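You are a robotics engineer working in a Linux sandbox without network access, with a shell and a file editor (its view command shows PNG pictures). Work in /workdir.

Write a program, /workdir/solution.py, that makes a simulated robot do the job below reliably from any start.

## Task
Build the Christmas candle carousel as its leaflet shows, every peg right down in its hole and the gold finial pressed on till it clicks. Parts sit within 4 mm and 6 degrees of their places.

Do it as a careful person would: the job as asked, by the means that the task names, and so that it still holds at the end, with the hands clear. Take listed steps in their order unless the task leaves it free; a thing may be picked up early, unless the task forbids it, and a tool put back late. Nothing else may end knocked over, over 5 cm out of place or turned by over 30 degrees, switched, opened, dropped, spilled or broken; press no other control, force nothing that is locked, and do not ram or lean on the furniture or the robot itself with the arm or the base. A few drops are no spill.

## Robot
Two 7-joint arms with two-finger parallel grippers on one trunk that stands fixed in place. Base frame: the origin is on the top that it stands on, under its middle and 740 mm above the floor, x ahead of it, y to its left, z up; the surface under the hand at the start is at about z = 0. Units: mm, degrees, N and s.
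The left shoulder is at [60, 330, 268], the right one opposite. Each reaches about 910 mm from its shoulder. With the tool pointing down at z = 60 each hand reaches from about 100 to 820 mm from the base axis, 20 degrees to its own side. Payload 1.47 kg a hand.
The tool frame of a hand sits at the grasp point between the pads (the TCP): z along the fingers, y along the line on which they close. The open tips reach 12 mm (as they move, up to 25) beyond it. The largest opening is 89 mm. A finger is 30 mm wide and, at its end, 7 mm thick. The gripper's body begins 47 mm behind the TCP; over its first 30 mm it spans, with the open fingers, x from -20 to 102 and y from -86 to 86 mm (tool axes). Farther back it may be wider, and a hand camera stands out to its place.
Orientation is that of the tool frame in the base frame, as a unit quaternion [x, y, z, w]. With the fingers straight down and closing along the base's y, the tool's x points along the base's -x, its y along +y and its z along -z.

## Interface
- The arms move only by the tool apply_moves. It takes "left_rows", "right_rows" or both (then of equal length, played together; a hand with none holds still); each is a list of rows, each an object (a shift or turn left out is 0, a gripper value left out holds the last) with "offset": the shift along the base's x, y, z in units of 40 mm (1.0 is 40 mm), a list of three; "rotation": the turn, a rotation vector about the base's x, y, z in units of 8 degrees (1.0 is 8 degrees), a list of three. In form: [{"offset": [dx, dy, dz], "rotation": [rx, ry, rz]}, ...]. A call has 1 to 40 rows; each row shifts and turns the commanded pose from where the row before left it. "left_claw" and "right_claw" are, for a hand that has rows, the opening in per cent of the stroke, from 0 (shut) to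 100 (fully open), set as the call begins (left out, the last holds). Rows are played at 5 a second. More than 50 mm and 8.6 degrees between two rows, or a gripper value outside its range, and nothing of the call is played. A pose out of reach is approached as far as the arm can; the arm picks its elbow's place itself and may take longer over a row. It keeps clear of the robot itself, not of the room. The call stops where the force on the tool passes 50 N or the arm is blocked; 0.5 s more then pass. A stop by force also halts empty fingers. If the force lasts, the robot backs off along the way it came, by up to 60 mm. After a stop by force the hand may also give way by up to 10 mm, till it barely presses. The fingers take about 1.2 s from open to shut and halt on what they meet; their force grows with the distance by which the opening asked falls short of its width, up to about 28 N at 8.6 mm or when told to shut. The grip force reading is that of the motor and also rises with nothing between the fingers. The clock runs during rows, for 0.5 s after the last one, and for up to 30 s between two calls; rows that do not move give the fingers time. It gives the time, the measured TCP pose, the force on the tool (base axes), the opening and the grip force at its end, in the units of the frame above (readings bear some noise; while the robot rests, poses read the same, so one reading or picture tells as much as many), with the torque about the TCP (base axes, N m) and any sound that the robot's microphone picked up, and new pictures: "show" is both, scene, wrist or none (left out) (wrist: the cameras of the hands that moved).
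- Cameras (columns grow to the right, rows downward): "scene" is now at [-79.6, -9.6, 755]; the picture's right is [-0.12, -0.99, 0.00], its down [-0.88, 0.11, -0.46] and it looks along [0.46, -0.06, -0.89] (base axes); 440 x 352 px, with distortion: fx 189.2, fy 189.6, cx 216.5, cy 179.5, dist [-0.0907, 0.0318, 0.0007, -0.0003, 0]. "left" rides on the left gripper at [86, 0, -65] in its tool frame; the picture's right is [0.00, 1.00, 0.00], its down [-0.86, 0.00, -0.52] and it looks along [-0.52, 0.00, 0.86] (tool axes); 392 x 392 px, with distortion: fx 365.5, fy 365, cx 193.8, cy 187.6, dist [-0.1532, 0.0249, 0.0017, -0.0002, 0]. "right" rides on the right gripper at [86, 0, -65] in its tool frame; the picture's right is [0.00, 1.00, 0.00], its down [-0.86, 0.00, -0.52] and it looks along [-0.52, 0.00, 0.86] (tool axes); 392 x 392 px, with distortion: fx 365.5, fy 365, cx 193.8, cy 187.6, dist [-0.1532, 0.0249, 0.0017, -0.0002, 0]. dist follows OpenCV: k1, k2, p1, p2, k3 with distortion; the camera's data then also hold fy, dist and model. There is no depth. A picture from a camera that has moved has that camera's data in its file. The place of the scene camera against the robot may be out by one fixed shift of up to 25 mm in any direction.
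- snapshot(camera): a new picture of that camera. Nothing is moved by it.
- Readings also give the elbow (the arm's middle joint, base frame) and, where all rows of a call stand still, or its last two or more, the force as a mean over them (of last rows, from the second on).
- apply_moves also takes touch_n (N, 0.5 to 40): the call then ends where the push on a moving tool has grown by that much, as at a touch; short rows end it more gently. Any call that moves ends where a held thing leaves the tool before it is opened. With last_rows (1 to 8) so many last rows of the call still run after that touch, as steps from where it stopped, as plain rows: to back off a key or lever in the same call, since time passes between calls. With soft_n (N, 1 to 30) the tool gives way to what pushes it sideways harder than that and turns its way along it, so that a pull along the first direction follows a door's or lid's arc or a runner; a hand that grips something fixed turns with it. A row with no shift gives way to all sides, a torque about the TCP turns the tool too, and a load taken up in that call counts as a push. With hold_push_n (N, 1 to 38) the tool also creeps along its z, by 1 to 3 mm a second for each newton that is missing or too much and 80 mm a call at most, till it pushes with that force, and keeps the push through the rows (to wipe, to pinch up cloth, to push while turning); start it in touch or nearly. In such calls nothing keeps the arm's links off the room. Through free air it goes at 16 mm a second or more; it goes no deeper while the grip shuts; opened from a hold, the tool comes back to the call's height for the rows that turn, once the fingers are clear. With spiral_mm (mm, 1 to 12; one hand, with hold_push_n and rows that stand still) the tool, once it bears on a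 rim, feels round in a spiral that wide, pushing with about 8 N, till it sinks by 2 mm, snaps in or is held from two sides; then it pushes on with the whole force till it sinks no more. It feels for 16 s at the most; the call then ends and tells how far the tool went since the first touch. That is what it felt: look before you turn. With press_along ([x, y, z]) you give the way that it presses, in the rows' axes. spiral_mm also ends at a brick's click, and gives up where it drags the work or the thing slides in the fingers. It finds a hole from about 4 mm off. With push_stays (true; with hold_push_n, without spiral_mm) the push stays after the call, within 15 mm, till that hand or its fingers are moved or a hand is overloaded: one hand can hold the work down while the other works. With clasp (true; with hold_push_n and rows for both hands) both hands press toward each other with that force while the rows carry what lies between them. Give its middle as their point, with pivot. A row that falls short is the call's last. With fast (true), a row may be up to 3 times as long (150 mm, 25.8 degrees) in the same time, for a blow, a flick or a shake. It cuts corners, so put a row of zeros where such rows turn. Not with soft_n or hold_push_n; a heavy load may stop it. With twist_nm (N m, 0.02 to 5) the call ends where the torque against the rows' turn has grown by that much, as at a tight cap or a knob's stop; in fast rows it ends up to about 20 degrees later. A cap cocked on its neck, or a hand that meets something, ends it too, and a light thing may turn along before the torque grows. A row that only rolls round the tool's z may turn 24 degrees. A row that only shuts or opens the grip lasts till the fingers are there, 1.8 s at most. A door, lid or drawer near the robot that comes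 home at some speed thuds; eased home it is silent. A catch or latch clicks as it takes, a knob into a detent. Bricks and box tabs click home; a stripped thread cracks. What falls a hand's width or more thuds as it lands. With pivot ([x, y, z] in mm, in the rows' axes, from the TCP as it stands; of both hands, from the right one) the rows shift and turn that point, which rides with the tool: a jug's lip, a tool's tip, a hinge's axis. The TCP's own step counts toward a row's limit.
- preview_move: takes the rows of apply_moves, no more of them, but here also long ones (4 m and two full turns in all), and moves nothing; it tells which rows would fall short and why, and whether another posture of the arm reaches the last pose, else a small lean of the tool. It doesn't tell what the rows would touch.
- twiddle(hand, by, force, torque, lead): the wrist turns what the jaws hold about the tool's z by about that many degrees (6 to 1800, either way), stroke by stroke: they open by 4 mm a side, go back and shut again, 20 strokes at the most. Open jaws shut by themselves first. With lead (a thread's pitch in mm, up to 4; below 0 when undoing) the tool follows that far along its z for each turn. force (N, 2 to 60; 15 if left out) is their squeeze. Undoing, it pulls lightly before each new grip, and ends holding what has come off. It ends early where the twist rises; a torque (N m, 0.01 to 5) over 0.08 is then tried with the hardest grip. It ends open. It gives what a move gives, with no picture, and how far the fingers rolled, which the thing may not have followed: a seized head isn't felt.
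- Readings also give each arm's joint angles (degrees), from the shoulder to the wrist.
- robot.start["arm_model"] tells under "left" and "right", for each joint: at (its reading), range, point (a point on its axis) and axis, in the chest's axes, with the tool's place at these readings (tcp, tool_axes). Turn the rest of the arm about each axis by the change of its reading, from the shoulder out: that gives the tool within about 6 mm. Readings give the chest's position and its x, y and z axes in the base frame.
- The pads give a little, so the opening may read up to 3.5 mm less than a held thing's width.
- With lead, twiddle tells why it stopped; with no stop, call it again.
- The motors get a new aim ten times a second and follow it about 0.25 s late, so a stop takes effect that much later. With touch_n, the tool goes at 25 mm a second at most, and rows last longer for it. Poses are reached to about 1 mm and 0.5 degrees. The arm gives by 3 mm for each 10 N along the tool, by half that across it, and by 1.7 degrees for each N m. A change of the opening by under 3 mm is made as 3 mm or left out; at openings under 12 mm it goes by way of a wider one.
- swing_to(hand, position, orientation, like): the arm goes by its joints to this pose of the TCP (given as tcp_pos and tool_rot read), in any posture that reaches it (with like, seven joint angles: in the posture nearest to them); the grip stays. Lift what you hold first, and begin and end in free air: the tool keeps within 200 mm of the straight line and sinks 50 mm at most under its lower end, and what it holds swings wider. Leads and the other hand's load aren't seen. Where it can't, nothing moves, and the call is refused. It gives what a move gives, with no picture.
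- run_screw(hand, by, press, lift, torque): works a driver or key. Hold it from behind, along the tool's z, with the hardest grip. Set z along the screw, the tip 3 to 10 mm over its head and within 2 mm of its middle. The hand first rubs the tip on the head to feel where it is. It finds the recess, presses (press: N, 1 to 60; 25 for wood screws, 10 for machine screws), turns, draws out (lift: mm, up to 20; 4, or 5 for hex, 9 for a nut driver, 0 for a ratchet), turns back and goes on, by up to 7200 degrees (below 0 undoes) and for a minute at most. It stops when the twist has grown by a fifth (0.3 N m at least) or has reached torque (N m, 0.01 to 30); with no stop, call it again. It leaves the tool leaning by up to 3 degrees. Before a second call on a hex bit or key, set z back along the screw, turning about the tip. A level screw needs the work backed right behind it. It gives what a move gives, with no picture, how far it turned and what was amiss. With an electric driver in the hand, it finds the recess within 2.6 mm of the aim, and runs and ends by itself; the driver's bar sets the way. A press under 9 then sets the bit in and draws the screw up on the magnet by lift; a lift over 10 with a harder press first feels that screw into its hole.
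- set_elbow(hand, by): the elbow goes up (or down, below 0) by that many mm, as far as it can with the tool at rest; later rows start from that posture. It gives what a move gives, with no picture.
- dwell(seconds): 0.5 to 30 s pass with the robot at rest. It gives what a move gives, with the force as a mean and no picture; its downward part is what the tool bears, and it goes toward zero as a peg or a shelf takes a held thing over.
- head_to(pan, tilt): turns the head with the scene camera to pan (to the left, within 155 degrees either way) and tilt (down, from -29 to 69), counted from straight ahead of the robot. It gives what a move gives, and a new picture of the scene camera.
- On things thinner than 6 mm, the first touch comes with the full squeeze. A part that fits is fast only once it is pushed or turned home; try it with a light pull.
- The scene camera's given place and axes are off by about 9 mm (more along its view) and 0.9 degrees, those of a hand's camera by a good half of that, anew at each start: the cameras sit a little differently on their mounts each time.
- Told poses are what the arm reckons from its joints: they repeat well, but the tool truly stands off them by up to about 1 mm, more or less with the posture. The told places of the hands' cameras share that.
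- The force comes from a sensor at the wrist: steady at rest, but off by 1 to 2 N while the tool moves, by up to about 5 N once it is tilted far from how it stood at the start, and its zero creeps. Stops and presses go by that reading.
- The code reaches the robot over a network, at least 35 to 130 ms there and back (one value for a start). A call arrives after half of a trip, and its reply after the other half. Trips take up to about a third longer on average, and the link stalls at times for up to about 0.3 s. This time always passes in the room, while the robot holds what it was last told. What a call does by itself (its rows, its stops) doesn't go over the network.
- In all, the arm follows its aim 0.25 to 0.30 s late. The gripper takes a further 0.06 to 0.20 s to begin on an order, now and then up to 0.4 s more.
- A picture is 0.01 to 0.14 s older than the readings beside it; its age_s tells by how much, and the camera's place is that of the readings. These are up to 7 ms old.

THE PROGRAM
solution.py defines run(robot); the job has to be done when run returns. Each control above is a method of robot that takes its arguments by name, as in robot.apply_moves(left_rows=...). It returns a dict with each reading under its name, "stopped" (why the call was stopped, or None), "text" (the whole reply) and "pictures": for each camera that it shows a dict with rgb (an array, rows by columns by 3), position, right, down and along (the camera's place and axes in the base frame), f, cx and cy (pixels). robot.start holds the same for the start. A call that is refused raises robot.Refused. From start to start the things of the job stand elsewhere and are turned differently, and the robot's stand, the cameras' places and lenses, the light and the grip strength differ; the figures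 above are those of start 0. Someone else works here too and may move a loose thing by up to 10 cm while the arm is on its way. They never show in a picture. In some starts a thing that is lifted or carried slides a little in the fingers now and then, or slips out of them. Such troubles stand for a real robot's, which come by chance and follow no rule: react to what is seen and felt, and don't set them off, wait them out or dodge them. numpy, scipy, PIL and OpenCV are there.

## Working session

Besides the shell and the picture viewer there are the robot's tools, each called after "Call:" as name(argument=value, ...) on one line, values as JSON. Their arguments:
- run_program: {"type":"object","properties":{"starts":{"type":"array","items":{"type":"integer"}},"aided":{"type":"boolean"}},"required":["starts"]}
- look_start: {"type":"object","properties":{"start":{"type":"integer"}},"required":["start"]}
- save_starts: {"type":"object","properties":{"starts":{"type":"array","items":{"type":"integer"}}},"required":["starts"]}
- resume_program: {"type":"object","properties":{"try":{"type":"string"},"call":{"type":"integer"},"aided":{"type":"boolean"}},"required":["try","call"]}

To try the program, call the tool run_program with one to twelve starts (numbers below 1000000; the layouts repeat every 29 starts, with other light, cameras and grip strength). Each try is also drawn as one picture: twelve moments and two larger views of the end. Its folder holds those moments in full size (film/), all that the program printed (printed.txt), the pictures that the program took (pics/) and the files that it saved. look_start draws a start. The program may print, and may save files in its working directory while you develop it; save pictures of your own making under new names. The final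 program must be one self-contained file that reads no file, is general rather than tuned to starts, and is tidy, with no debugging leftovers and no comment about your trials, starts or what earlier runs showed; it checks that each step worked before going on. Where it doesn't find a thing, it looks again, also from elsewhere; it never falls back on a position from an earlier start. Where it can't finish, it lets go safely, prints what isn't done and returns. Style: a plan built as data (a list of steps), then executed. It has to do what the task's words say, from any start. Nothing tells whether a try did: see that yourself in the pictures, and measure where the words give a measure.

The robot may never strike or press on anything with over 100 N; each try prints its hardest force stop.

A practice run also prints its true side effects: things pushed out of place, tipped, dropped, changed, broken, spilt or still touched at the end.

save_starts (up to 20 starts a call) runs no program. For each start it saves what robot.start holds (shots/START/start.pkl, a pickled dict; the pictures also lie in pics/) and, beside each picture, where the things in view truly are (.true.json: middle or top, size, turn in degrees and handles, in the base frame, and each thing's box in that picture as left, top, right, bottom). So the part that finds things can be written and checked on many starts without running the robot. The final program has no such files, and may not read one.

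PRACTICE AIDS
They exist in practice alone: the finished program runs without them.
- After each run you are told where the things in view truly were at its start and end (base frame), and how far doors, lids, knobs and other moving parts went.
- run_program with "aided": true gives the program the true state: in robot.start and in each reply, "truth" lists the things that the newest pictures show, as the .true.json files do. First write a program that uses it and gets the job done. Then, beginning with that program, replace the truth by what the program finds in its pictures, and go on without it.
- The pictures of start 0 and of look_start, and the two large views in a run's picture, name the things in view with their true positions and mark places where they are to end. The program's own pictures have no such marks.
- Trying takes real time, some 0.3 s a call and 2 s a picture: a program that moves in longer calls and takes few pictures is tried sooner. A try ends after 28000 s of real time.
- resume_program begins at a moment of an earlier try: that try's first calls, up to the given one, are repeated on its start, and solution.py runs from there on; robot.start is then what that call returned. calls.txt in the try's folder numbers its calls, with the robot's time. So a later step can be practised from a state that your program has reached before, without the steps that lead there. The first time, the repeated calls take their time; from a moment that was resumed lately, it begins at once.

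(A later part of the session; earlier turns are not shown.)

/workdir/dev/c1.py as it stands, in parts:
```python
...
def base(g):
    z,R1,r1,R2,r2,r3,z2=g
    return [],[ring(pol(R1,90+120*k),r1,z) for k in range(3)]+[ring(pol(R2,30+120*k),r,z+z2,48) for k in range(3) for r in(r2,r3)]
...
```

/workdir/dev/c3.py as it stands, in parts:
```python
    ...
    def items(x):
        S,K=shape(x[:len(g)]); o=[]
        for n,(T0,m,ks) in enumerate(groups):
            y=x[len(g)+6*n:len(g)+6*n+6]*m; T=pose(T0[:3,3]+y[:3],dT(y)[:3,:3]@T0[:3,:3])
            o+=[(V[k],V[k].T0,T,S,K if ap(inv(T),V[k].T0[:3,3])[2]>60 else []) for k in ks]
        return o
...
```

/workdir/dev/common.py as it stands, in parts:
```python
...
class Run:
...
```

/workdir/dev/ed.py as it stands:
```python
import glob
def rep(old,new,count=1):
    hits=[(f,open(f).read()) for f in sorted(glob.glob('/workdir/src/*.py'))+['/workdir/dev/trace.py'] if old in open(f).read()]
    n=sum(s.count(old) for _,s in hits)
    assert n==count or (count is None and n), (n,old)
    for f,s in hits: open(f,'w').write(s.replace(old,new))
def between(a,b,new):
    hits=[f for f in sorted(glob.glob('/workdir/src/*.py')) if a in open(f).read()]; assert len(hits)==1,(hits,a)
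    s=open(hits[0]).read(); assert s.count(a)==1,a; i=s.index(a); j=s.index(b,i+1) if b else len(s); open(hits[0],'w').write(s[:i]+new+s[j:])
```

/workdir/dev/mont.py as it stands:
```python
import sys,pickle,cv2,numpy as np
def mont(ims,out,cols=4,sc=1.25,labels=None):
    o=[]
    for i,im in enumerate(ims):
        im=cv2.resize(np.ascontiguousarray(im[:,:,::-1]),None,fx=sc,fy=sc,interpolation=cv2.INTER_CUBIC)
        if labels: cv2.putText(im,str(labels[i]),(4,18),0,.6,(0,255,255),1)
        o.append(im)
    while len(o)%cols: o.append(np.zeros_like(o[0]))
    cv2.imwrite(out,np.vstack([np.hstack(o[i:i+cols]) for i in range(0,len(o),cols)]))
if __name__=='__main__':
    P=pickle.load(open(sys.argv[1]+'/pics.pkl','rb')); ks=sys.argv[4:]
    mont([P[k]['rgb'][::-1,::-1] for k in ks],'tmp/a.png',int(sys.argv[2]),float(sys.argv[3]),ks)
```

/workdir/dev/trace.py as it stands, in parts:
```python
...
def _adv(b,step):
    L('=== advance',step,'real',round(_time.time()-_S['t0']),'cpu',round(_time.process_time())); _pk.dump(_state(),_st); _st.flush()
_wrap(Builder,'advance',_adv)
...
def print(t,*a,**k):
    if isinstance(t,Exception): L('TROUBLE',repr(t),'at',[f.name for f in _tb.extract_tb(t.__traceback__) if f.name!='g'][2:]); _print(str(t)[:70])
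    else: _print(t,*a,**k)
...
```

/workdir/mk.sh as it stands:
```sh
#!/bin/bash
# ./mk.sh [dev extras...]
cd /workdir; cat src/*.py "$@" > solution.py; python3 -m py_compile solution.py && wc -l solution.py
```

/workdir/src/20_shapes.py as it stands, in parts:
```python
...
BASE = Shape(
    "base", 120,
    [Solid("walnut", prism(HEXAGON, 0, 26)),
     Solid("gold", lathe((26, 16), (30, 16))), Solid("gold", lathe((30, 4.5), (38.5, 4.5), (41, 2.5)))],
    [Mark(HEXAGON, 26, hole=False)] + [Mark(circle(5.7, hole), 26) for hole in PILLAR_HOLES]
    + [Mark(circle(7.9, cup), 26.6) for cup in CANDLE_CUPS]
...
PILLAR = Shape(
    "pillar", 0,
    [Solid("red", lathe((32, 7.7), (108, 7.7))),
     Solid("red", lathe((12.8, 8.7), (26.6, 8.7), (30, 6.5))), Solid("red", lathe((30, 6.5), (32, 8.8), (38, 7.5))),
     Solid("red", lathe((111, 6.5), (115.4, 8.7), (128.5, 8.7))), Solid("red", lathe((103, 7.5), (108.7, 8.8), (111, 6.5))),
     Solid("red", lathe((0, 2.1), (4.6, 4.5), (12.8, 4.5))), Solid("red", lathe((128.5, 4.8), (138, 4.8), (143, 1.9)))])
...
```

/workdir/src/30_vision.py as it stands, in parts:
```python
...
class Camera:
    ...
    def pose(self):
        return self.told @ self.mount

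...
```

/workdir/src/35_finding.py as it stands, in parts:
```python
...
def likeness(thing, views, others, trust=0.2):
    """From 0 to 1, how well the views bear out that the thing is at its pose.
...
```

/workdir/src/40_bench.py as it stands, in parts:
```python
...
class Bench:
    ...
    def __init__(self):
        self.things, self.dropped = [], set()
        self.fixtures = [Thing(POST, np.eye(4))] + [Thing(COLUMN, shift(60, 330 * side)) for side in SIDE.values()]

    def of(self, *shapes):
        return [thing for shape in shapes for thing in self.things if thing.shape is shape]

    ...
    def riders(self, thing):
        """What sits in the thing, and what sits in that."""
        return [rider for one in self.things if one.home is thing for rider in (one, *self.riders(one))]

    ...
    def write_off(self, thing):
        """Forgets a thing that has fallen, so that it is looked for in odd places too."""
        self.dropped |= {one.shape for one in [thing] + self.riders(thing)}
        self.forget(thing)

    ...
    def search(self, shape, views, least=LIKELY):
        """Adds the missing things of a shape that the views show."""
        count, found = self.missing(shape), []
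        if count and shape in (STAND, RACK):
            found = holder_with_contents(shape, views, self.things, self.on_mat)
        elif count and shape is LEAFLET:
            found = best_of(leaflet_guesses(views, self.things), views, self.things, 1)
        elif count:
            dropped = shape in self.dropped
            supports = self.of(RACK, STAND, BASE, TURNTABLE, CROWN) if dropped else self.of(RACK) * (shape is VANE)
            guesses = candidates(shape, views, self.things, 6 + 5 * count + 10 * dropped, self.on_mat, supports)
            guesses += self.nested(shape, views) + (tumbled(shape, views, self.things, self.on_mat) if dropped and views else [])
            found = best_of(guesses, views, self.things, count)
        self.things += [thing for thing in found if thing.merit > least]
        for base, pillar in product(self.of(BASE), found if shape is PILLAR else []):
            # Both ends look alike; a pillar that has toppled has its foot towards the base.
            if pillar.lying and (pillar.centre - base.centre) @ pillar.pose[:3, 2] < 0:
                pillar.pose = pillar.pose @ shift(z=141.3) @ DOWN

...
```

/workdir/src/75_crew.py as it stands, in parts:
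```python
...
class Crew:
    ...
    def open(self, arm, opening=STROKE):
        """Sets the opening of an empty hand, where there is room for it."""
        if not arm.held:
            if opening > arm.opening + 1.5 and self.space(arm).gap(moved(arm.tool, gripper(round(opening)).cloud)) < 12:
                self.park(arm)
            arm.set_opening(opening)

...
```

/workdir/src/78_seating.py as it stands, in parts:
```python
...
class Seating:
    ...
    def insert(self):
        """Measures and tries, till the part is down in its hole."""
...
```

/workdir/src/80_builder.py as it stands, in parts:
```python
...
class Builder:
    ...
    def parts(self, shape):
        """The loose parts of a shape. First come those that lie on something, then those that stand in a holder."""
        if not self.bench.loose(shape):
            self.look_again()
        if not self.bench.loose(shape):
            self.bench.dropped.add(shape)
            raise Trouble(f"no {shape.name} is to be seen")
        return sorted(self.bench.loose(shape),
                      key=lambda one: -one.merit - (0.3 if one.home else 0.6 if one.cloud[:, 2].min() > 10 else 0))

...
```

```bash
cd /workdir; cat > dev/t37.py <<'EOF'
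exec(open('/workdir/dev/common.py').read())
for name in ('022_start42','022_start45','022_start46','023_start63','023_start67'):
    R=Run(name); T={}
    for n,r in R.looks.items():
        for t in r['truth'] or []:
            if 'pillar' in t['name'] and abs(t['centre'][2]-84)<2: T[tuple(np.round(np.array(t['centre'][:2])/30))]=(t['centre'],t['tilt'])
    print(name,list(T.values()))
EOF
python3 dev/t37.py; for r in 022_start42 022_start45 022_start46 023_start63 023_start67; do grep -A40 "INJECT drop pillar" runs/$r/log.txt | grep -E "INJECT|found pillar|choose pillar" | head -3 | sed -E 's/ +/ /g' | cut -c1-100; done
```

```text
022_start42 [([408.0, -126.0, 84.0], 0), ([291.0, -57.0, 84.0], 0), ([291.0, -193.0, 84.0], 180)]
022_start45 [([290.0, -67.0, 84.0], 0), ([412.0, -125.0, 84.0], 0), ([302.0, -202.0, 84.0], 0)]
022_start46 [([399.0, -125.0, 84.0], 0), ([278.0, -63.0, 84.0], 0), ([285.0, -198.0, 84.0], 0)]
023_start63 [([422.0, 196.0, 84.0], 0), ([305.0, 127.0, 84.0], 0), ([304.0, 262.0, 84.0], 0)]
023_start67 [([440.0, 157.0, 84.0], 0), ([323.0, 227.0, 84.0], 180), ([321.0, 91.0, 84.0], 0)]
[301 712s] INJECT drop pillar [ 346.5 -205.6 65.8 8.6 0. -0. ]
[313 734s] found pillar 0.84 [ 393.7 -271. 10.2 116.3 -78.8 91.3]
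[313 734s] choose pillar [ 298. -314.7 7.6 8. 0.1 0.2] firm-direct 3.8 s -> ('right', 'cost', 1.5, '
[241 511s] INJECT drop pillar [ 263.7 -257.6 65.7 -0. -0. 0. ]
[250 530s] found pillar 0.89 [ 214.9 -215.5 29.4 15.5 -82.1 88.6]
[256 545s] choose pillar [ 214. -214.6 28.7 17.4 -82.1 86.8] firm-direct 0.7 s -> ('right', 'cost', 
[230 446s] INJECT drop pillar [ 353.4 -188.6 65.9 1.8 -0.1 0.4]
[239 464s] found pillar 0.87 [ 425.5 -250.3 8.4 145.4 80.3 90.3]
[239 464s] choose pillar [ 260.3 -282.4 7. -0.6 0.1 0.5] firm-direct 4.3 s -> ('right', 'cost', 1.5,
[270 604s] INJECT drop pillar [376.4 88.1 66. 2.9 -0.1 0.3]
[280 631s] found pillar 0.85 [375.6 76.7 29.6 -7.8 83.3 89.6]
[284 667s] choose pillar [374.4 76.2 27.8 -8.6 83.3 88.7] firm-direct 0.9 s -> None
[173 395s] INJECT drop pillar [324.2 74. 66.5 2.4 0. -0.2]
[184 428s] found pillar 0.85 [346.4 198.5 82.3 -17.3 -26.7 111.3]
[188 468s] choose pillar [346.1 199.2 82.3 -17.3 -26.7 111.3] firm-direct 0.5 s -> None
```

```bash
cd /workdir; cat > tmp/p17.py <<'EOF'
import sys; sys.path.insert(0,'/workdir/dev')
from ed import *
rep('self.things, self.dropped = [], set()','self.things, self.dropped = [], {}')
rep('''"""Forgets a thing that has fallen, so that it is looked for in odd places too."""
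        self.dropped |= {one.shape for one in [thing] + self.riders(thing)}''','''"""Forgets a thing that has fallen, but for the place that it fell from. It is then looked for in odd places too."""
        self.dropped.update({one.shape: one.centre for one in [thing] + self.riders(thing)})''')
rep('''        for base, pillar in product(self.of(BASE), found if shape is PILLAR else []):
            # Both ends look alike; a pillar that has toppled has its foot towards the base.
            if pillar.lying and (pillar.centre - base.centre) @ pillar.pose[:3, 2] < 0:''','''        for pillar in found if shape is PILLAR and shape in self.dropped else ():
            # Both ends look alike; a pillar that has toppled has its foot towards the place that it fell from.
            if pillar.lying and (pillar.centre - self.dropped[shape])[:2] @ pillar.pose[:2, 2] < 0:''')
rep('self.bench.dropped.add(shape)','self.bench.dropped.setdefault(shape, np.zeros(3))')
rep("'cpu',round(_time.process_time())); _pk.dump","'cpu',round(_time.process_time()),'mem',__import__('resource').getrusage(0).ru_maxrss>>10); _pk.dump")
EOF
python3 tmp/p17.py; grep -n "dropped" src/*.py | cut -c1-140; ./mk.sh dev/trace.py dev/inject.py
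```

```text
src/40_bench.py:45:        self.things, self.dropped = [], {}
src/40_bench.py:125:        self.dropped.update({one.shape: one.centre for one in [thing] + self.riders(thing)})
src/40_bench.py:213:            dropped = shape in self.dropped
src/40_bench.py:214:            supports = self.of(RACK, STAND, BASE, TURNTABLE, CROWN) if dropped else self.of(RACK) * (shape is VANE)
src/40_bench.py:215:            guesses = candidates(shape, views, self.things, 6 + 5 * count + 10 * dropped, self.on_mat, supports)
src/40_bench.py:216:            guesses += self.nested(shape, views) + (tumbled(shape, views, self.things, self.on_mat) if dropped and views
src/40_bench.py:219:        for pillar in found if shape is PILLAR and shape in self.dropped else ():
src/40_bench.py:221:            if pillar.lying and (pillar.centre - self.dropped[shape])[:2] @ pillar.pose[:2, 2] < 0:
src/80_builder.py:94:        """Brings the hands into free air, looks for what has been dropped, and checks what may have been jolted."""
src/80_builder.py:95:        dropped = [arm.lost for arm in self.crew.arms if arm.lost]
src/80_builder.py:96:        for thing in dropped:
src/80_builder.py:102:        for thing in dropped:
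src/80_builder.py:125:            self.bench.dropped.setdefault(shape, np.zeros(3))
2981 solution.py
```

Call:
run_program(starts=[64,61,74,59,71,73,62,65,66,68], aided=true)

```text
start 64: the program ran to its end; ended at 1732 s after 1621 calls; force stops 0; side effects: none; picture: runs/024_start64/film.png
truly, at the start (base frame, mm): carousel base middle [316.0, -138.0, 21.0], turned -87.0 degrees; round turntable middle [275.0, 50.0, 17.0], turned -86.0 degrees; toadstool middle [154.0, -39.0, 25.0], turned 107.0 degrees; fir tree middle [157.0, -282.0, 32.0], turned -25.0 degrees; fir tree middle [560.0, -257.0, 32.0], turned -114.0 degrees; turned pillar middle [247.0, -288.0, 79.0], turned -90.0 degrees; turned pillar middle [317.0, -288.0, 79.0], turned -90.0 degrees; turned pillar middle [387.0, -289.0, 79.0], turned -90.0 degrees; candle middle [377.0, -341.0, 46.0], turned -90.0 degrees; candle middle [427.0, -341.0, 46.0], turned -90.0 degrees; candle middle [477.0, -341.0, 46.0], turned -90.0 degrees; three-cornered crown middle [356.0, -526.0, 13.0], turned 58.0 degrees; long spindle middle [457.0, -289.0, 95.0], turned -90.0 degrees; fan hub middle [267.0, 222.0, 12.0], turned 55.0 degrees; fan vane middle [384.0, 372.0, 13.0], turned -66.0 degrees; fan vane middle [417.0, 251.0, 28.0], turned 0.0 degrees
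truly, at the end (base frame, mm): carousel base middle [316.0, -138.0, 21.0], turned -87.0 degrees; round turntable middle [316.0, -138.0, 47.0], turned -88.0 degrees; fir tree middle [279.0, -140.0, 64.0], turned 84.0 degrees; turned pillar middle [274.0, -73.0, 84.0], turned -86.0 degrees; turned pillar middle [281.0, -208.0, 84.0], turned -88.0 degrees; turned pillar middle [394.0, -134.0, 84.0], turned -86.0 degrees; candle middle [230.0, -143.0, 51.0], turned -78.0 degrees; candle middle [355.0, -61.0, 51.0], turned -71.0 degrees; three-cornered crown middle [306.0, -121.0, 154.0], turned 34.0 degrees; long spindle middle [317.0, -138.0, 135.0], turned -81.0 degrees; fan hub middle [317.0, -138.0, 202.0], turned 40.0 degrees; fan vane middle [384.0, 372.0, 13.0], turned -66.0 degrees; fan vane middle [306.0, -71.0, 215.0], turned 100.0 degrees; fan vane middle [108.0, 165.0, 8.0], turned -108.0 degrees; fan vane middle [330.0, -205.0, 214.0], turned -80.0 degrees; fan vane middle [419.0, 54.0, 29.0], turned 173.0 degrees
the turntable slipped out of the right hand
the candle slipped out of the right hand
the right arm fell short by 125 mm and 0 degrees
the right arm fell short by 122 mm and 0 degrees
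the right arm fell short by 121 mm and 0 degrees
the right arm fell short by 124 mm and 0 degrees
the right arm fell short by 125 mm and 0 degrees
the right arm fell short by 122 mm and 0 degrees
the right arm fell short by 122 mm and 0 degrees
the right arm fell short by 122 mm and 0 degrees
the right arm fell short by 122 mm and 0 degrees
the right arm fell short by 125 mm and 0 degrees
the right arm fell short by 124 mm and 0 degrees
the right arm fell short by 124 mm and 0 degrees
the right arm fell short by 121 mm and 0 degrees
the right arm fell short by 122 mm and 0 degrees
the right arm fell short by 122 mm and 0 degrees
the right arm fell short by 122 mm and 0 degrees
not done: setting 6 x vane on the hub, lining up the hub, the last check

start 61: the program ran to its end; ended at 1458 s after 1438 calls; force stops 0; side effects: none; picture: runs/024_start61/film.png
truly, at the start (base frame, mm): carousel base middle [316.0, -43.0, 21.0], turned -89.0 degrees; round turntable middle [269.0, 200.0, 17.0], turned -87.0 degrees; toadstool middle [486.0, -128.0, 25.0], turned 99.0 degrees; fir tree middle [183.0, -198.0, 32.0], turned -12.0 degrees; fir tree middle [492.0, -324.0, 32.0], turned -48.0 degrees; turned pillar middle [265.0, -209.0, 79.0], turned -88.0 degrees; turned pillar middle [335.0, -206.0, 79.0], turned -88.0 degrees; turned pillar middle [405.0, -203.0, 79.0], turned -88.0 degrees; candle middle [397.0, -256.0, 46.0], turned -88.0 degrees; candle middle [447.0, -254.0, 46.0], turned -88.0 degrees; candle middle [497.0, -252.0, 46.0], turned -88.0 degrees; three-cornered crown middle [357.0, -406.0, 13.0], turned -78.0 degrees; long spindle middle [475.0, -200.0, 95.0], turned -88.0 degrees; fan hub middle [252.0, 319.0, 12.0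], turned 75.0 degrees; fan vane middle [208.0, 448.0, 8.0], turned -59.0 degrees; fan vane middle [457.0, 454.0, 8.0], turned 70.0 degrees
truly, at the end (base frame, mm): carousel base middle [316.0, -43.0, 21.0], turned -89.0 degrees; round turntable middle [316.0, -43.0, 47.0], turned -87.0 degrees; fir tree middle [279.0, -45.0, 64.0], turned -12.0 degrees; fir tree middle [333.0, -10.0, 64.0], turned -42.0 degrees; turned pillar middle [279.0, -112.0, 84.0], turned -49.0 degrees; turned pillar middle [275.0, 23.0, 84.0], turned -88.0 degrees; turned pillar middle [394.0, -41.0, 84.0], turned -88.0 degrees; candle middle [357.0, 32.0, 51.0], turned -89.0 degrees; candle middle [230.0, -45.0, 51.0], turned -59.0 degrees; three-cornered crown middle [336.0, -43.0, 154.0], turned -89.0 degrees; fan hub middle [317.0, -44.0, 202.0], turned 91.0 degrees; fan vane middle [259.0, -79.0, 215.0], turned -149.0 degrees; fan vane middle [316.0, 24.0, 215.0], turned 91.0 degrees; fan vane middle [258.0, -11.0, 215.0], turned 151.0 degrees; fan vane middle [377.0, -76.0, 213.0], turned -29.0 degrees; fan vane middle [376.0, -8.0, 214.0], turned 31.0 degrees
the pillar slipped out of the left hand
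the hub slipped out of the left hand
the carousel is built

start 74: the program ran to its end; ended at 1580 s after 1490 calls; force stops 0; side effects: none; picture: runs/024_start74/film.png
truly, at the start (base frame, mm): carousel base middle [335.0, -132.0, 21.0], turned -85.0 degrees; round turntable middle [138.0, 95.0, 17.0], turned 24.0 degrees; fir tree middle [177.0, -241.0, 32.0], turned 145.0 degrees; turned pillar middle [250.0, -284.0, 79.0], turned -90.0 degrees; turned pillar middle [320.0, -284.0, 79.0], turned -90.0 degrees; turned pillar middle [390.0, -284.0, 79.0], turned -90.0 degrees; candle middle [380.0, -336.0, 46.0], turned -90.0 degrees; candle middle [430.0, -336.0, 46.0], turned -90.0 degrees; candle middle [480.0, -336.0, 46.0], turned -90.0 degrees; three-cornered crown middle [421.0, -479.0, 13.0], turned 7.0 degrees; long spindle middle [460.0, -284.0, 95.0], turned -90.0 degrees; fan hub middle [269.0, 133.0, 12.0], turned 130.0 degrees; fan vane middle [446.0, 412.0, 7.0], turned 35.0 degrees; fan vane middle [206.0, 328.0, 8.0], turned 131.0 degrees; fan vane middle [308.0, 243.0, 8.0], turned -106.0 degrees; fan vane middle [418.0, 195.0, 29.0], turned 144.0 degrees
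truly, at the end (base frame, mm): carousel base middle [339.0, -130.0, 21.0], turned -89.0 degrees; round turntable middle [340.0, -129.0, 47.0], turned 33.0 degrees; toadstool middle [303.0, -131.0, 57.0], turned 34.0 degrees; turned pillar middle [299.0, -63.0, 84.0], turned 20.0 degrees; turned pillar middle [302.0, -198.0, 84.0], turned -90.0 degrees; candle middle [381.0, -54.0, 51.0], turned -58.0 degrees; candle middle [254.0, -132.0, 51.0], turned -73.0 degrees; three-cornered crown middle [329.0, -112.0, 154.0], turned 31.0 degrees; fan hub middle [340.0, -128.0, 202.0], turned 152.0 degrees; fan vane middle [400.0, -159.0, 215.0], turned -28.0 degrees; fan vane middle [280.0, -95.0, 214.0], turned 152.0 degrees; fan vane middle [342.0, -196.0, 215.0], turned -88.0 degrees; fan vane middle [282.0, -164.0, 215.0], turned -148.0 degrees; fan vane middle [337.0, -59.0, 213.0], turned 92.0 degrees; fan vane middle [398.0, -92.0, 214.0], turned 32.0 degrees; finial middle [340.0, -127.0, 236.0], turned 77.0 degrees
the toadstool slipped out of the right hand
the candle slipped out of the right hand
the carousel is built

start 59: the program ran to its end; ended at 1614 s after 1560 calls; force stops 0; side effects: none; picture: runs/024_start59/film.png
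truly, at the start (base frame, mm): carousel base middle [312.0, 173.0, 21.0], turned -93.0 degrees; round turntable middle [265.0, 355.0, 17.0], turned -88.0 degrees; toadstool middle [132.0, 80.0, 25.0], turned -38.0 degrees; fir tree middle [552.0, 123.0, 32.0], turned 144.0 degrees; fir tree middle [554.0, -1.0, 12.0], turned 112.0 degrees; turned pillar middle [236.0, 1.0, 79.0], turned -98.0 degrees; turned pillar middle [306.0, -8.0, 79.0], turned -98.0 degrees; turned pillar middle [375.0, -17.0, 79.0], turned -98.0 degrees; candle middle [358.0, -67.0, 46.0], turned -98.0 degrees; candle middle [408.0, -74.0, 46.0], turned -98.0 degrees; candle middle [457.0, -81.0, 46.0], turned -98.0 degrees; three-cornered crown middle [325.0, -253.0, 13.0], turned 59.0 degrees; long spindle middle [444.0, -27.0, 95.0], turned -98.0 degrees; fan vane middle [437.0, 689.0, 8.0], turned 155.0 degrees; fan vane middle [416.0, 432.0, 28.0], turned -3.0 degrees; fan vane middle [413.0, 378.0, 28.0], turned -3.0 degrees
truly, at the end (base frame, mm): carousel base middle [312.0, 173.0, 21.0], turned -93.0 degrees; round turntable middle [312.0, 173.0, 47.0], turned -93.0 degrees; toadstool middle [332.0, 204.0, 57.0], turned -40.0 degrees; fir tree middle [329.0, 140.0, 64.0], turned 142.0 degrees; fir tree middle [275.0, 175.0, 64.0], turned 58.0 degrees; turned pillar middle [390.0, 169.0, 84.0], turned -93.0 degrees; turned pillar middle [269.0, 107.0, 84.0], turned -92.0 degrees; turned pillar middle [276.0, 242.0, 84.0], turned -93.0 degrees; candle middle [226.0, 176.0, 51.0], turned -93.0 degrees; candle middle [351.0, 96.0, 51.0], turned -78.0 degrees; three-cornered crown middle [303.0, 190.0, 154.0], turned 27.0 degrees; long spindle middle [312.0, 173.0, 135.0], turned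 -93.0 degrees; fan hub middle [311.0, 174.0, 202.0], turned 27.0 degrees; fan vane middle [250.0, 142.0, 214.0], turned -153.0 degrees; fan vane middle [308.0, 106.0, 215.0], turned -93.0 degrees; fan vane middle [371.0, 205.0, 215.0], turned 27.0 degrees
the turntable slipped out of the left hand
the candle slipped out of the left hand
the carousel is built

start 71: the program ran to its end; ended at 1819 s after 1566 calls; force stops 0; side effects: none; picture: runs/024_start71/film.png
truly, at the start (base frame, mm): carousel base middle [330.0, -125.0, 21.0], turned -90.0 degrees; round turntable middle [272.0, 56.0, 17.0], turned 0.0 degrees; fir tree middle [471.0, -215.0, 32.0], turned -94.0 degrees; turned pillar middle [298.0, -314.0, 79.0], turned -82.0 degrees; turned pillar middle [368.0, -304.0, 79.0], turned -82.0 degrees; turned pillar middle [437.0, -293.0, 79.0], turned -82.0 degrees; candle middle [435.0, -346.0, 46.0], turned -82.0 degrees; candle middle [484.0, -339.0, 46.0], turned -82.0 degrees; candle middle [534.0, -332.0, 46.0], turned -82.0 degrees; three-cornered crown middle [350.0, -555.0, 13.0], turned -173.0 degrees; long spindle middle [506.0, -283.0, 95.0], turned -82.0 degrees; fan hub middle [284.0, 194.0, 12.0], turned 14.0 degrees; fan vane middle [157.0, 3.0, 8.0], turned 53.0 degrees; fan vane middle [503.0, 394.0, 8.0], turned -40.0 degrees; fan vane middle [417.0, 197.0, 28.0], turned 0.0 degrees; fan vane middle [417.0, 143.0, 28.0], turned 0.0 degrees
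truly, at the end (base frame, mm): carousel base middle [330.0, -125.0, 21.0], turned -90.0 degrees; round turntable middle [331.0, -125.0, 47.0], turned 30.0 degrees; toadstool middle [294.0, -125.0, 57.0], turned -147.0 degrees; fir tree middle [349.0, -157.0, 64.0], turned -5.0 degrees; fir tree middle [349.0, -93.0, 64.0], turned -97.0 degrees; turned pillar middle [408.0, -125.0, 84.0], turned -75.0 degrees; turned pillar middle [291.0, -192.0, 84.0], turned -74.0 degrees; turned pillar middle [291.0, -57.0, 84.0], turned -76.0 degrees; candle middle [373.0, -50.0, 51.0], turned -60.0 degrees; candle middle [244.0, -125.0, 51.0], turned 15.0 degrees; candle middle [373.0, -199.0, 51.0], turned -60.0 degrees; three-cornered crown middle [321.0, -141.0, 154.0], turned 150.0 degrees; long spindle middle [339.0, -520.0, 6.0], turned 120.0 degrees; fan hub middle [284.0, 194.0, 12.0], turned 14.0 degrees; fan vane middle [182.0, 79.0, 8.0], turned 58.0 degrees; fan vane middle [503.0, 394.0, 8.0], turned -40.0 degrees
the turntable slipped out of the right hand
the carousel looks wrong after setting the candle
the spindle slipped out of the right hand
the fingers didn't shut on the spindle
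not done: setting 1 x spindle on the crown, setting 1 x hub on the spindle, setting 1 x finial on the hub, pressing the finial home, setting 6 x vane on the hub, lining up the hub, the last check

start 73: the program ran to its end; ended at 1791 s after 1645 calls; force stops 0; side effects: none; picture: runs/024_start73/film.png
truly, at the start (base frame, mm): carousel base middle [351.0, -178.0, 21.0], turned -92.0 degrees; round turntable middle [275.0, 49.0, 17.0], turned -91.0 degrees; toadstool middle [157.0, -200.0, 25.0], turned 105.0 degrees; fir tree middle [150.0, -297.0, 32.0], turned 147.0 degrees; fir tree middle [267.0, -456.0, 12.0], turned 109.0 degrees; turned pillar middle [257.0, -358.0, 79.0], turned -88.0 degrees; turned pillar middle [327.0, -356.0, 79.0], turned -88.0 degrees; turned pillar middle [397.0, -353.0, 79.0], turned -88.0 degrees; candle middle [438.0, -404.0, 46.0], turned -88.0 degrees; candle middle [488.0, -402.0, 46.0], turned -88.0 degrees; three-cornered crown middle [278.0, -583.0, 13.0], turned 12.0 degrees; long spindle middle [467.0, -351.0, 95.0], turned -88.0 degrees; fan hub middle [155.0, -29.0, 12.0], turned 92.0 degrees; fan vane middle [408.0, 241.0, 28.0], turned 1.0 degrees; fan vane middle [195.0, 224.0, 8.0], turned 163.0 degrees; fan vane middle [280.0, 346.0, 8.0], turned 179.0 degrees
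truly, at the end (base frame, mm): carousel base middle [351.0, -178.0, 21.0], turned -92.0 degrees; round turntable middle [351.0, -178.0, 47.0], turned -90.0 degrees; fir tree middle [314.0, -178.0, 64.0], turned -103.0 degrees; turned pillar middle [312.0, -107.0, 84.0], turned -93.0 degrees; turned pillar middle [306.0, -242.0, 84.0], turned -93.0 degrees; turned pillar middle [426.0, -180.0, 84.0], turned -93.0 degrees; candle middle [265.0, -175.0, 51.0], turned -76.0 degrees; candle middle [397.0, -105.0, 51.0], turned -91.0 degrees; three-cornered crown middle [335.0, -157.0, 155.0], turned 27.0 degrees; fan hub middle [340.0, -173.0, 201.0], turned 89.0 degrees; fan vane middle [340.0, -105.0, 212.0], turned 89.0 degrees; fan vane middle [281.0, -138.0, 208.0], turned 149.0 degrees; fan vane middle [280.0, -206.0, 211.0], turned -151.0 degrees; fan vane middle [398.0, -140.0, 217.0], turned 29.0 degrees; fan vane middle [338.0, -241.0, 216.0], turned -91.0 degrees; fan vane middle [397.0, -207.0, 220.0], turned -31.0 degrees
the toadstool slipped out of the left hand
the carousel looks wrong after setting the candle
the vane slipped out of the left hand
the carousel is built

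start 62: the program ran to its end; ended at 1563 s after 1369 calls; force stops 0; side effects: none; picture: runs/024_start62/film.png
truly, at the start (base frame, mm): carousel base middle [335.0, 187.0, 21.0], turned -94.0 degrees; round turntable middle [266.0, 384.0, 17.0], turned -83.0 degrees; toadstool middle [167.0, -45.0, 25.0], turned -18.0 degrees; fir tree middle [184.0, 143.0, 32.0], turned 96.0 degrees; fir tree middle [157.0, 28.0, 32.0], turned -161.0 degrees; turned pillar middle [257.0, -29.0, 79.0], turned -80.0 degrees; turned pillar middle [326.0, -17.0, 79.0], turned -80.0 degrees; turned pillar middle [394.0, -4.0, 79.0], turned -80.0 degrees; candle middle [394.0, -57.0, 46.0], turned -80.0 degrees; candle middle [443.0, -49.0, 46.0], turned -80.0 degrees; candle middle [492.0, -40.0, 46.0], turned -80.0 degrees; three-cornered crown middle [370.0, -250.0, 13.0], turned -140.0 degrees; long spindle middle [463.0, 8.0, 95.0], turned -80.0 degrees; fan vane middle [506.0, 667.0, 8.0], turned -32.0 degrees; fan vane middle [407.0, 507.0, 28.0], turned 0.0 degrees; fan vane middle [407.0, 453.0, 28.0], turned 0.0 degrees
truly, at the end (base frame, mm): carousel base middle [333.0, 190.0, 21.0], turned -92.0 degrees; round turntable middle [334.0, 189.0, 47.0], turned -90.0 degrees; toadstool middle [352.0, 221.0, 57.0], turned -166.0 degrees; fir tree middle [297.0, 189.0, 64.0], turned 95.0 degrees; fir tree middle [352.0, 157.0, 64.0], turned -165.0 degrees; turned pillar middle [292.0, 123.0, 84.0], turned -49.0 degrees; turned pillar middle [120.0, 119.0, 8.0], turned 60.0 degrees; turned pillar middle [411.0, 187.0, 84.0], turned 90.0 degrees; candle middle [426.0, 58.0, 7.0], turned 146.0 degrees; candle middle [247.0, 192.0, 51.0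], turned -117.0 degrees; candle middle [113.0, -130.0, 7.0], turned -141.0 degrees; three-cornered crown middle [370.0, -250.0, 13.0], turned -140.0 degrees; long spindle middle [463.0, 8.0, 95.0], turned -80.0 degrees; fan hub middle [293.0, 492.0, 12.0], turned 175.0 degrees; fan vane middle [255.0, 587.0, 8.0], turned 134.0 degrees; fan vane middle [506.0, 667.0, 8.0], turned -32.0 degrees
the fingers didn't shut on the toadstool
the toadstool wasn't where it had been
the candle slipped out of the right hand
the carousel isn't as it was
the right arm found no free way
the right arm found no free way
the left arm found no free way
the left arm found no free way
the right arm found no free way
the right arm found no free way
the left arm found no free way
the left arm found no free way
the right arm found no free way
the right arm found no free way
the left arm found no free way
not done: setting 3 x pillar on the base, setting 3 x candle on the base, setting 1 x crown on the base, setting 1 x spindle on the crown, setting 1 x hub on the spindle, setting 1 x finial on the hub, pressing the finial home, setting 6 x vane on the hub, lining up the hub, the last check

start 65: the program ran to its end; ended at 1880 s after 1521 calls; force stops 0; side effects: none; picture: runs/024_start65/film.png
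truly, at the start (base frame, mm): carousel base middle [274.0, -172.0, 21.0], turned 84.0 degrees; round turntable middle [29.0, -118.0, 17.0], turned 92.0 degrees; fir tree middle [435.0, -182.0, 32.0], turned -149.0 degrees; fir tree middle [385.0, -419.0, 32.0], turned 178.0 degrees; turned pillar middle [206.0, -335.0, 79.0], turned -87.0 degrees; turned pillar middle [276.0, -332.0, 79.0], turned -87.0 degrees; turned pillar middle [346.0, -328.0, 79.0], turned -87.0 degrees; candle middle [339.0, -381.0, 46.0], turned -87.0 degrees; candle middle [388.0, -378.0, 46.0], turned -87.0 degrees; candle middle [438.0, -376.0, 46.0], turned -87.0 degrees; long spindle middle [416.0, -325.0, 95.0], turned -87.0 degrees; fan hub middle [198.0, 279.0, 12.0], turned 123.0 degrees; fan vane middle [372.0, 291.0, 13.0], turned -19.0 degrees; fan vane middle [366.0, 198.0, 28.0], turned 1.0 degrees; fan vane middle [367.0, 144.0, 28.0], turned 1.0 degrees; fan vane middle [91.0, 126.0, 8.0], turned -29.0 degrees
truly, at the end (base frame, mm): carousel base middle [274.0, -173.0, 21.0], turned 84.0 degrees; round turntable middle [273.0, -173.0, 47.0], turned 83.0 degrees; toadstool middle [251.0, -203.0, 57.0], turned -70.0 degrees; fir tree middle [310.0, -178.0, 64.0], turned -143.0 degrees; fir tree middle [259.0, -139.0, 64.0], turned -141.0 degrees; turned pillar middle [196.0, -164.0, 84.0], turned -50.0 degrees; turned pillar middle [320.0, -110.0, 84.0], turned -81.0 degrees; turned pillar middle [305.0, -244.0, 84.0], turned -81.0 degrees; candle middle [222.0, -242.0, 51.0], turned -23.0 degrees; candle middle [359.0, -183.0, 51.0], turned -141.0 degrees; candle middle [239.0, -93.0, 51.0], turned -37.0 degrees; three-cornered crown middle [281.0, -190.0, 154.0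], turned -157.0 degrees; long spindle middle [320.0, -521.0, 6.0], turned 0.0 degrees; fan hub middle [198.0, 279.0, 12.0], turned 123.0 degrees; fan vane middle [372.0, 291.0, 13.0], turned -19.0 degrees; fan vane middle [366.0, 197.0, 28.0], turned 1.0 degrees
the toadstool slipped out of the right hand
the crown slipped out of the right hand
the spindle slipped out of the right hand
the spindle slipped out of the right hand
not done: setting 1 x spindle on the crown, setting 1 x hub on the spindle, setting 1 x finial on the hub, pressing the finial home, setting 6 x vane on the hub, lining up the hub, the last check

start 66: the program ran to its end; ended at 1610 s after 1525 calls; force stops 0; side effects: none; picture: runs/024_start66/film.png
truly, at the start (base frame, mm): carousel base middle [326.0, -85.0, 21.0], turned -93.0 degrees; round turntable middle [246.0, 112.0, 17.0], turned 137.0 degrees; toadstool middle [500.0, -140.0, 25.0], turned 81.0 degrees; fir tree middle [485.0, -72.0, 32.0], turned -104.0 degrees; fir tree middle [140.0, -214.0, 32.0], turned 40.0 degrees; turned pillar middle [280.0, -244.0, 79.0], turned -87.0 degrees; turned pillar middle [350.0, -241.0, 79.0], turned -87.0 degrees; turned pillar middle [420.0, -237.0, 79.0], turned -87.0 degrees; candle middle [413.0, -290.0, 46.0], turned -87.0 degrees; candle middle [462.0, -287.0, 46.0], turned -87.0 degrees; candle middle [512.0, -285.0, 46.0], turned -87.0 degrees; three-cornered crown middle [285.0, -488.0, 13.0], turned -122.0 degrees; long spindle middle [490.0, -234.0, 95.0], turned -87.0 degrees; fan hub middle [196.0, 416.0, 12.0], turned 154.0 degrees; fan vane middle [472.0, 412.0, 8.0], turned -98.0 degrees; fan vane middle [80.0, 171.0, 8.0], turned -179.0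 degrees
truly, at the end (base frame, mm): carousel base middle [326.0, -85.0, 21.0], turned -93.0 degrees; round turntable middle [325.0, -85.0, 47.0], turned 148.0 degrees; toadstool middle [289.0, -83.0, 57.0], turned 87.0 degrees; fir tree middle [345.0, -54.0, 64.0], turned -110.0 degrees; fir tree middle [343.0, -118.0, 64.0], turned 68.0 degrees; turned pillar middle [290.0, -16.0, 84.0], turned -93.0 degrees; turned pillar middle [283.0, -150.0, 84.0], turned -93.0 degrees; candle middle [371.0, -12.0, 51.0], turned -62.0 degrees; candle middle [240.0, -81.0, 51.0], turned -32.0 degrees; three-cornered crown middle [345.0, -85.0, 154.0], turned -93.0 degrees; long spindle middle [326.0, -84.0, 135.0], turned -92.0 degrees; fan hub middle [326.0, -83.0, 202.0], turned -153.0 degrees; fan vane middle [324.0, -150.0, 215.0], turned -93.0 degrees; fan vane middle [269.0, -46.0, 214.0], turned 147.0 degrees; fan vane middle [266.0, -114.0, 215.0], turned -153.0 degrees; fan vane middle [387.0, -51.0, 213.0], turned 27.0 degrees
the turntable slipped out of the right hand
the vane slipped out of the left hand
the carousel is built

start 68: the program ran to its end; ended at 1545 s after 1421 calls; force stops 0; side effects: none; picture: runs/024_start68/film.png
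truly, at the start (base frame, mm): carousel base middle [318.0, 57.0, 21.0], turned -91.0 degrees; round turntable middle [277.0, 281.0, 17.0], turned -98.0 degrees; toadstool middle [159.0, -212.0, 25.0], turned 34.0 degrees; fir tree middle [480.0, 26.0, 32.0], turned 92.0 degrees; fir tree middle [151.0, -16.0, 32.0], turned -155.0 degrees; turned pillar middle [284.0, -102.0, 79.0], turned -89.0 degrees; turned pillar middle [354.0, -101.0, 79.0], turned -89.0 degrees; turned pillar middle [424.0, -100.0, 79.0], turned -89.0 degrees; candle middle [415.0, -152.0, 46.0], turned -89.0 degrees; candle middle [465.0, -152.0, 46.0], turned -89.0 degrees; candle middle [515.0, -151.0, 46.0], turned -89.0 degrees; three-cornered crown middle [428.0, -345.0, 13.0], turned 139.0 degrees; long spindle middle [494.0, -99.0, 95.0], turned -89.0 degrees; fan hub middle [67.0, 209.0, 12.0], turned -60.0 degrees; fan vane middle [236.0, 386.0, 8.0], turned -11.0 degrees; fan vane middle [253.0, 543.0, 8.0], turned -143.0 degrees
truly, at the end (base frame, mm): carousel base middle [318.0, 57.0, 21.0], turned -91.0 degrees; round turntable middle [319.0, 57.0, 47.0], turned -92.0 degrees; toadstool middle [282.0, 58.0, 57.0], turned 0.0 degrees; fir tree middle [338.0, 88.0, 64.0], turned 90.0 degrees; fir tree middle [336.0, 24.0, 64.0], turned -153.0 degrees; turned pillar middle [278.0, -10.0, 84.0], turned -91.0 degrees; turned pillar middle [281.0, 125.0, 84.0], turned -24.0 degrees; candle middle [232.0, 59.0, 51.0], turned -80.0 degrees; candle middle [363.0, 130.0, 51.0], turned -91.0 degrees; candle middle [360.0, -19.0, 51.0], turned -60.0 degrees; three-cornered crown middle [308.0, 40.0, 154.0], turned 149.0 degrees; long spindle middle [319.0, 57.0, 135.0], turned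 -89.0 degrees; fan hub middle [319.0, 58.0, 202.0], turned -89.0 degrees; fan vane middle [318.0, 126.0, 214.0], turned 91.0 degrees; fan vane middle [259.0, 92.0, 214.0], turned 151.0 degrees; fan vane middle [378.0, 25.0, 215.0], turned -29.0 degrees
the pillar slipped out of the right hand
the hub slipped out of the right hand
the carousel is built
```

```bash
cd /workdir && wc -l src/*.py && ls runs | tail -15 && cat mk.sh && cat dev/lg.sh
```

```text
## Run 014
Press from above works (snap at 14-25 N); 'held thing left the tool' stop after it is benign. resume_program replay is slow (25 min) and NOT faithful (dev/mkres.py builds a resumed solution).
Once in ~130 insertions the scene jumped at first contact (crown: pillar out, candle thrown, base moved 4 mm) -> need audit + repair.
Controller refused ("would meet the robot's body") with my own-arm gaps at 18 (wrist balls) / 30 (hand).
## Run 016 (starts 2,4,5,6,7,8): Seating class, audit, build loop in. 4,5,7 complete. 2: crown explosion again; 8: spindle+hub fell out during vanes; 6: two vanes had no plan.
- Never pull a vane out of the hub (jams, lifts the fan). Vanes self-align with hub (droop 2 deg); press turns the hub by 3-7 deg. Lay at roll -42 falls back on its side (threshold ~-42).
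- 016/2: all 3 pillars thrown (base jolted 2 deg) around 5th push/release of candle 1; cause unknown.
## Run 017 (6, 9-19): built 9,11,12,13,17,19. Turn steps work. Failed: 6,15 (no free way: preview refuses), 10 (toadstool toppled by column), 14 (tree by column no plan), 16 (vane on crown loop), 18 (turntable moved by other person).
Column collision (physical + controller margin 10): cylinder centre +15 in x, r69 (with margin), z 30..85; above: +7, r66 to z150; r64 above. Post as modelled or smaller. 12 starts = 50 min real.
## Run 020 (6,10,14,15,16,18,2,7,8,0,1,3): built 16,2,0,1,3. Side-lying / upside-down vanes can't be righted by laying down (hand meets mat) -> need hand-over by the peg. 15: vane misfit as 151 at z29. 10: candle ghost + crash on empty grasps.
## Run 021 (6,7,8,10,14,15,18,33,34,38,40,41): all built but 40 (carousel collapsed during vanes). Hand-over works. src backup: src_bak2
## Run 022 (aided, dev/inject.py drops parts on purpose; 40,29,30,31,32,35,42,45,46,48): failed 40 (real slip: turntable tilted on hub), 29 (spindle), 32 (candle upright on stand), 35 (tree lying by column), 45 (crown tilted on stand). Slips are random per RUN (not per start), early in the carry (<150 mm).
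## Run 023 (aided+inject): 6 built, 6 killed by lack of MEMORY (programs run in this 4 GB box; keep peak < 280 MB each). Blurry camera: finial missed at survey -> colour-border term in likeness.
   105 src/10_math.py
   277 src/20_shapes.py
    71 src/25_plan.py
   267 src/30_vision.py
   255 src/35_finding.py
   100 src/37_tumbled.py
   254 src/40_bench.py
   105 src/50_chain.py
   162 src/60_arm.py
   163 src/65_space.py
   251 src/70_grasps.py
   221 src/75_crew.py
    68 src/77_handover.py
   128 src/78_seating.py
   422 src/80_builder.py
  2849 total
023_start69
023_start71
023_start72
023_start73
023_start74
024_start59
024_start61
024_start62
024_start64
024_start65
024_start66
024_start68
024_start71
024_start73
024_start74
#!/bin/bash
# ./mk.sh [dev extras...]
cd /workdir; cat src/*.py "$@" > solution.py; python3 -m py_compile solution.py && wc -l solution.py
#!/bin/bash
# lg.sh RUN c0 c1 [exclude-regex]
awk -F'[][ ]' -v a=$2 -v b=$3 '$2>=a && $2<=b' /workdir/runs/$1/log.txt | grep -v "  look [0-9]" | grep -Ev "${4:-zzzz}" | sed -E "s/ +/ /g; s/\[ /[/g; s/ [0-9]+s\]/]/; s/\{'touch_n': ([0-9.]+)\}/t\1/; s/ \((left|right) hand\): the force on the tool cha.*//; s/insert\///" | cut -c1-${W:-130}
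```

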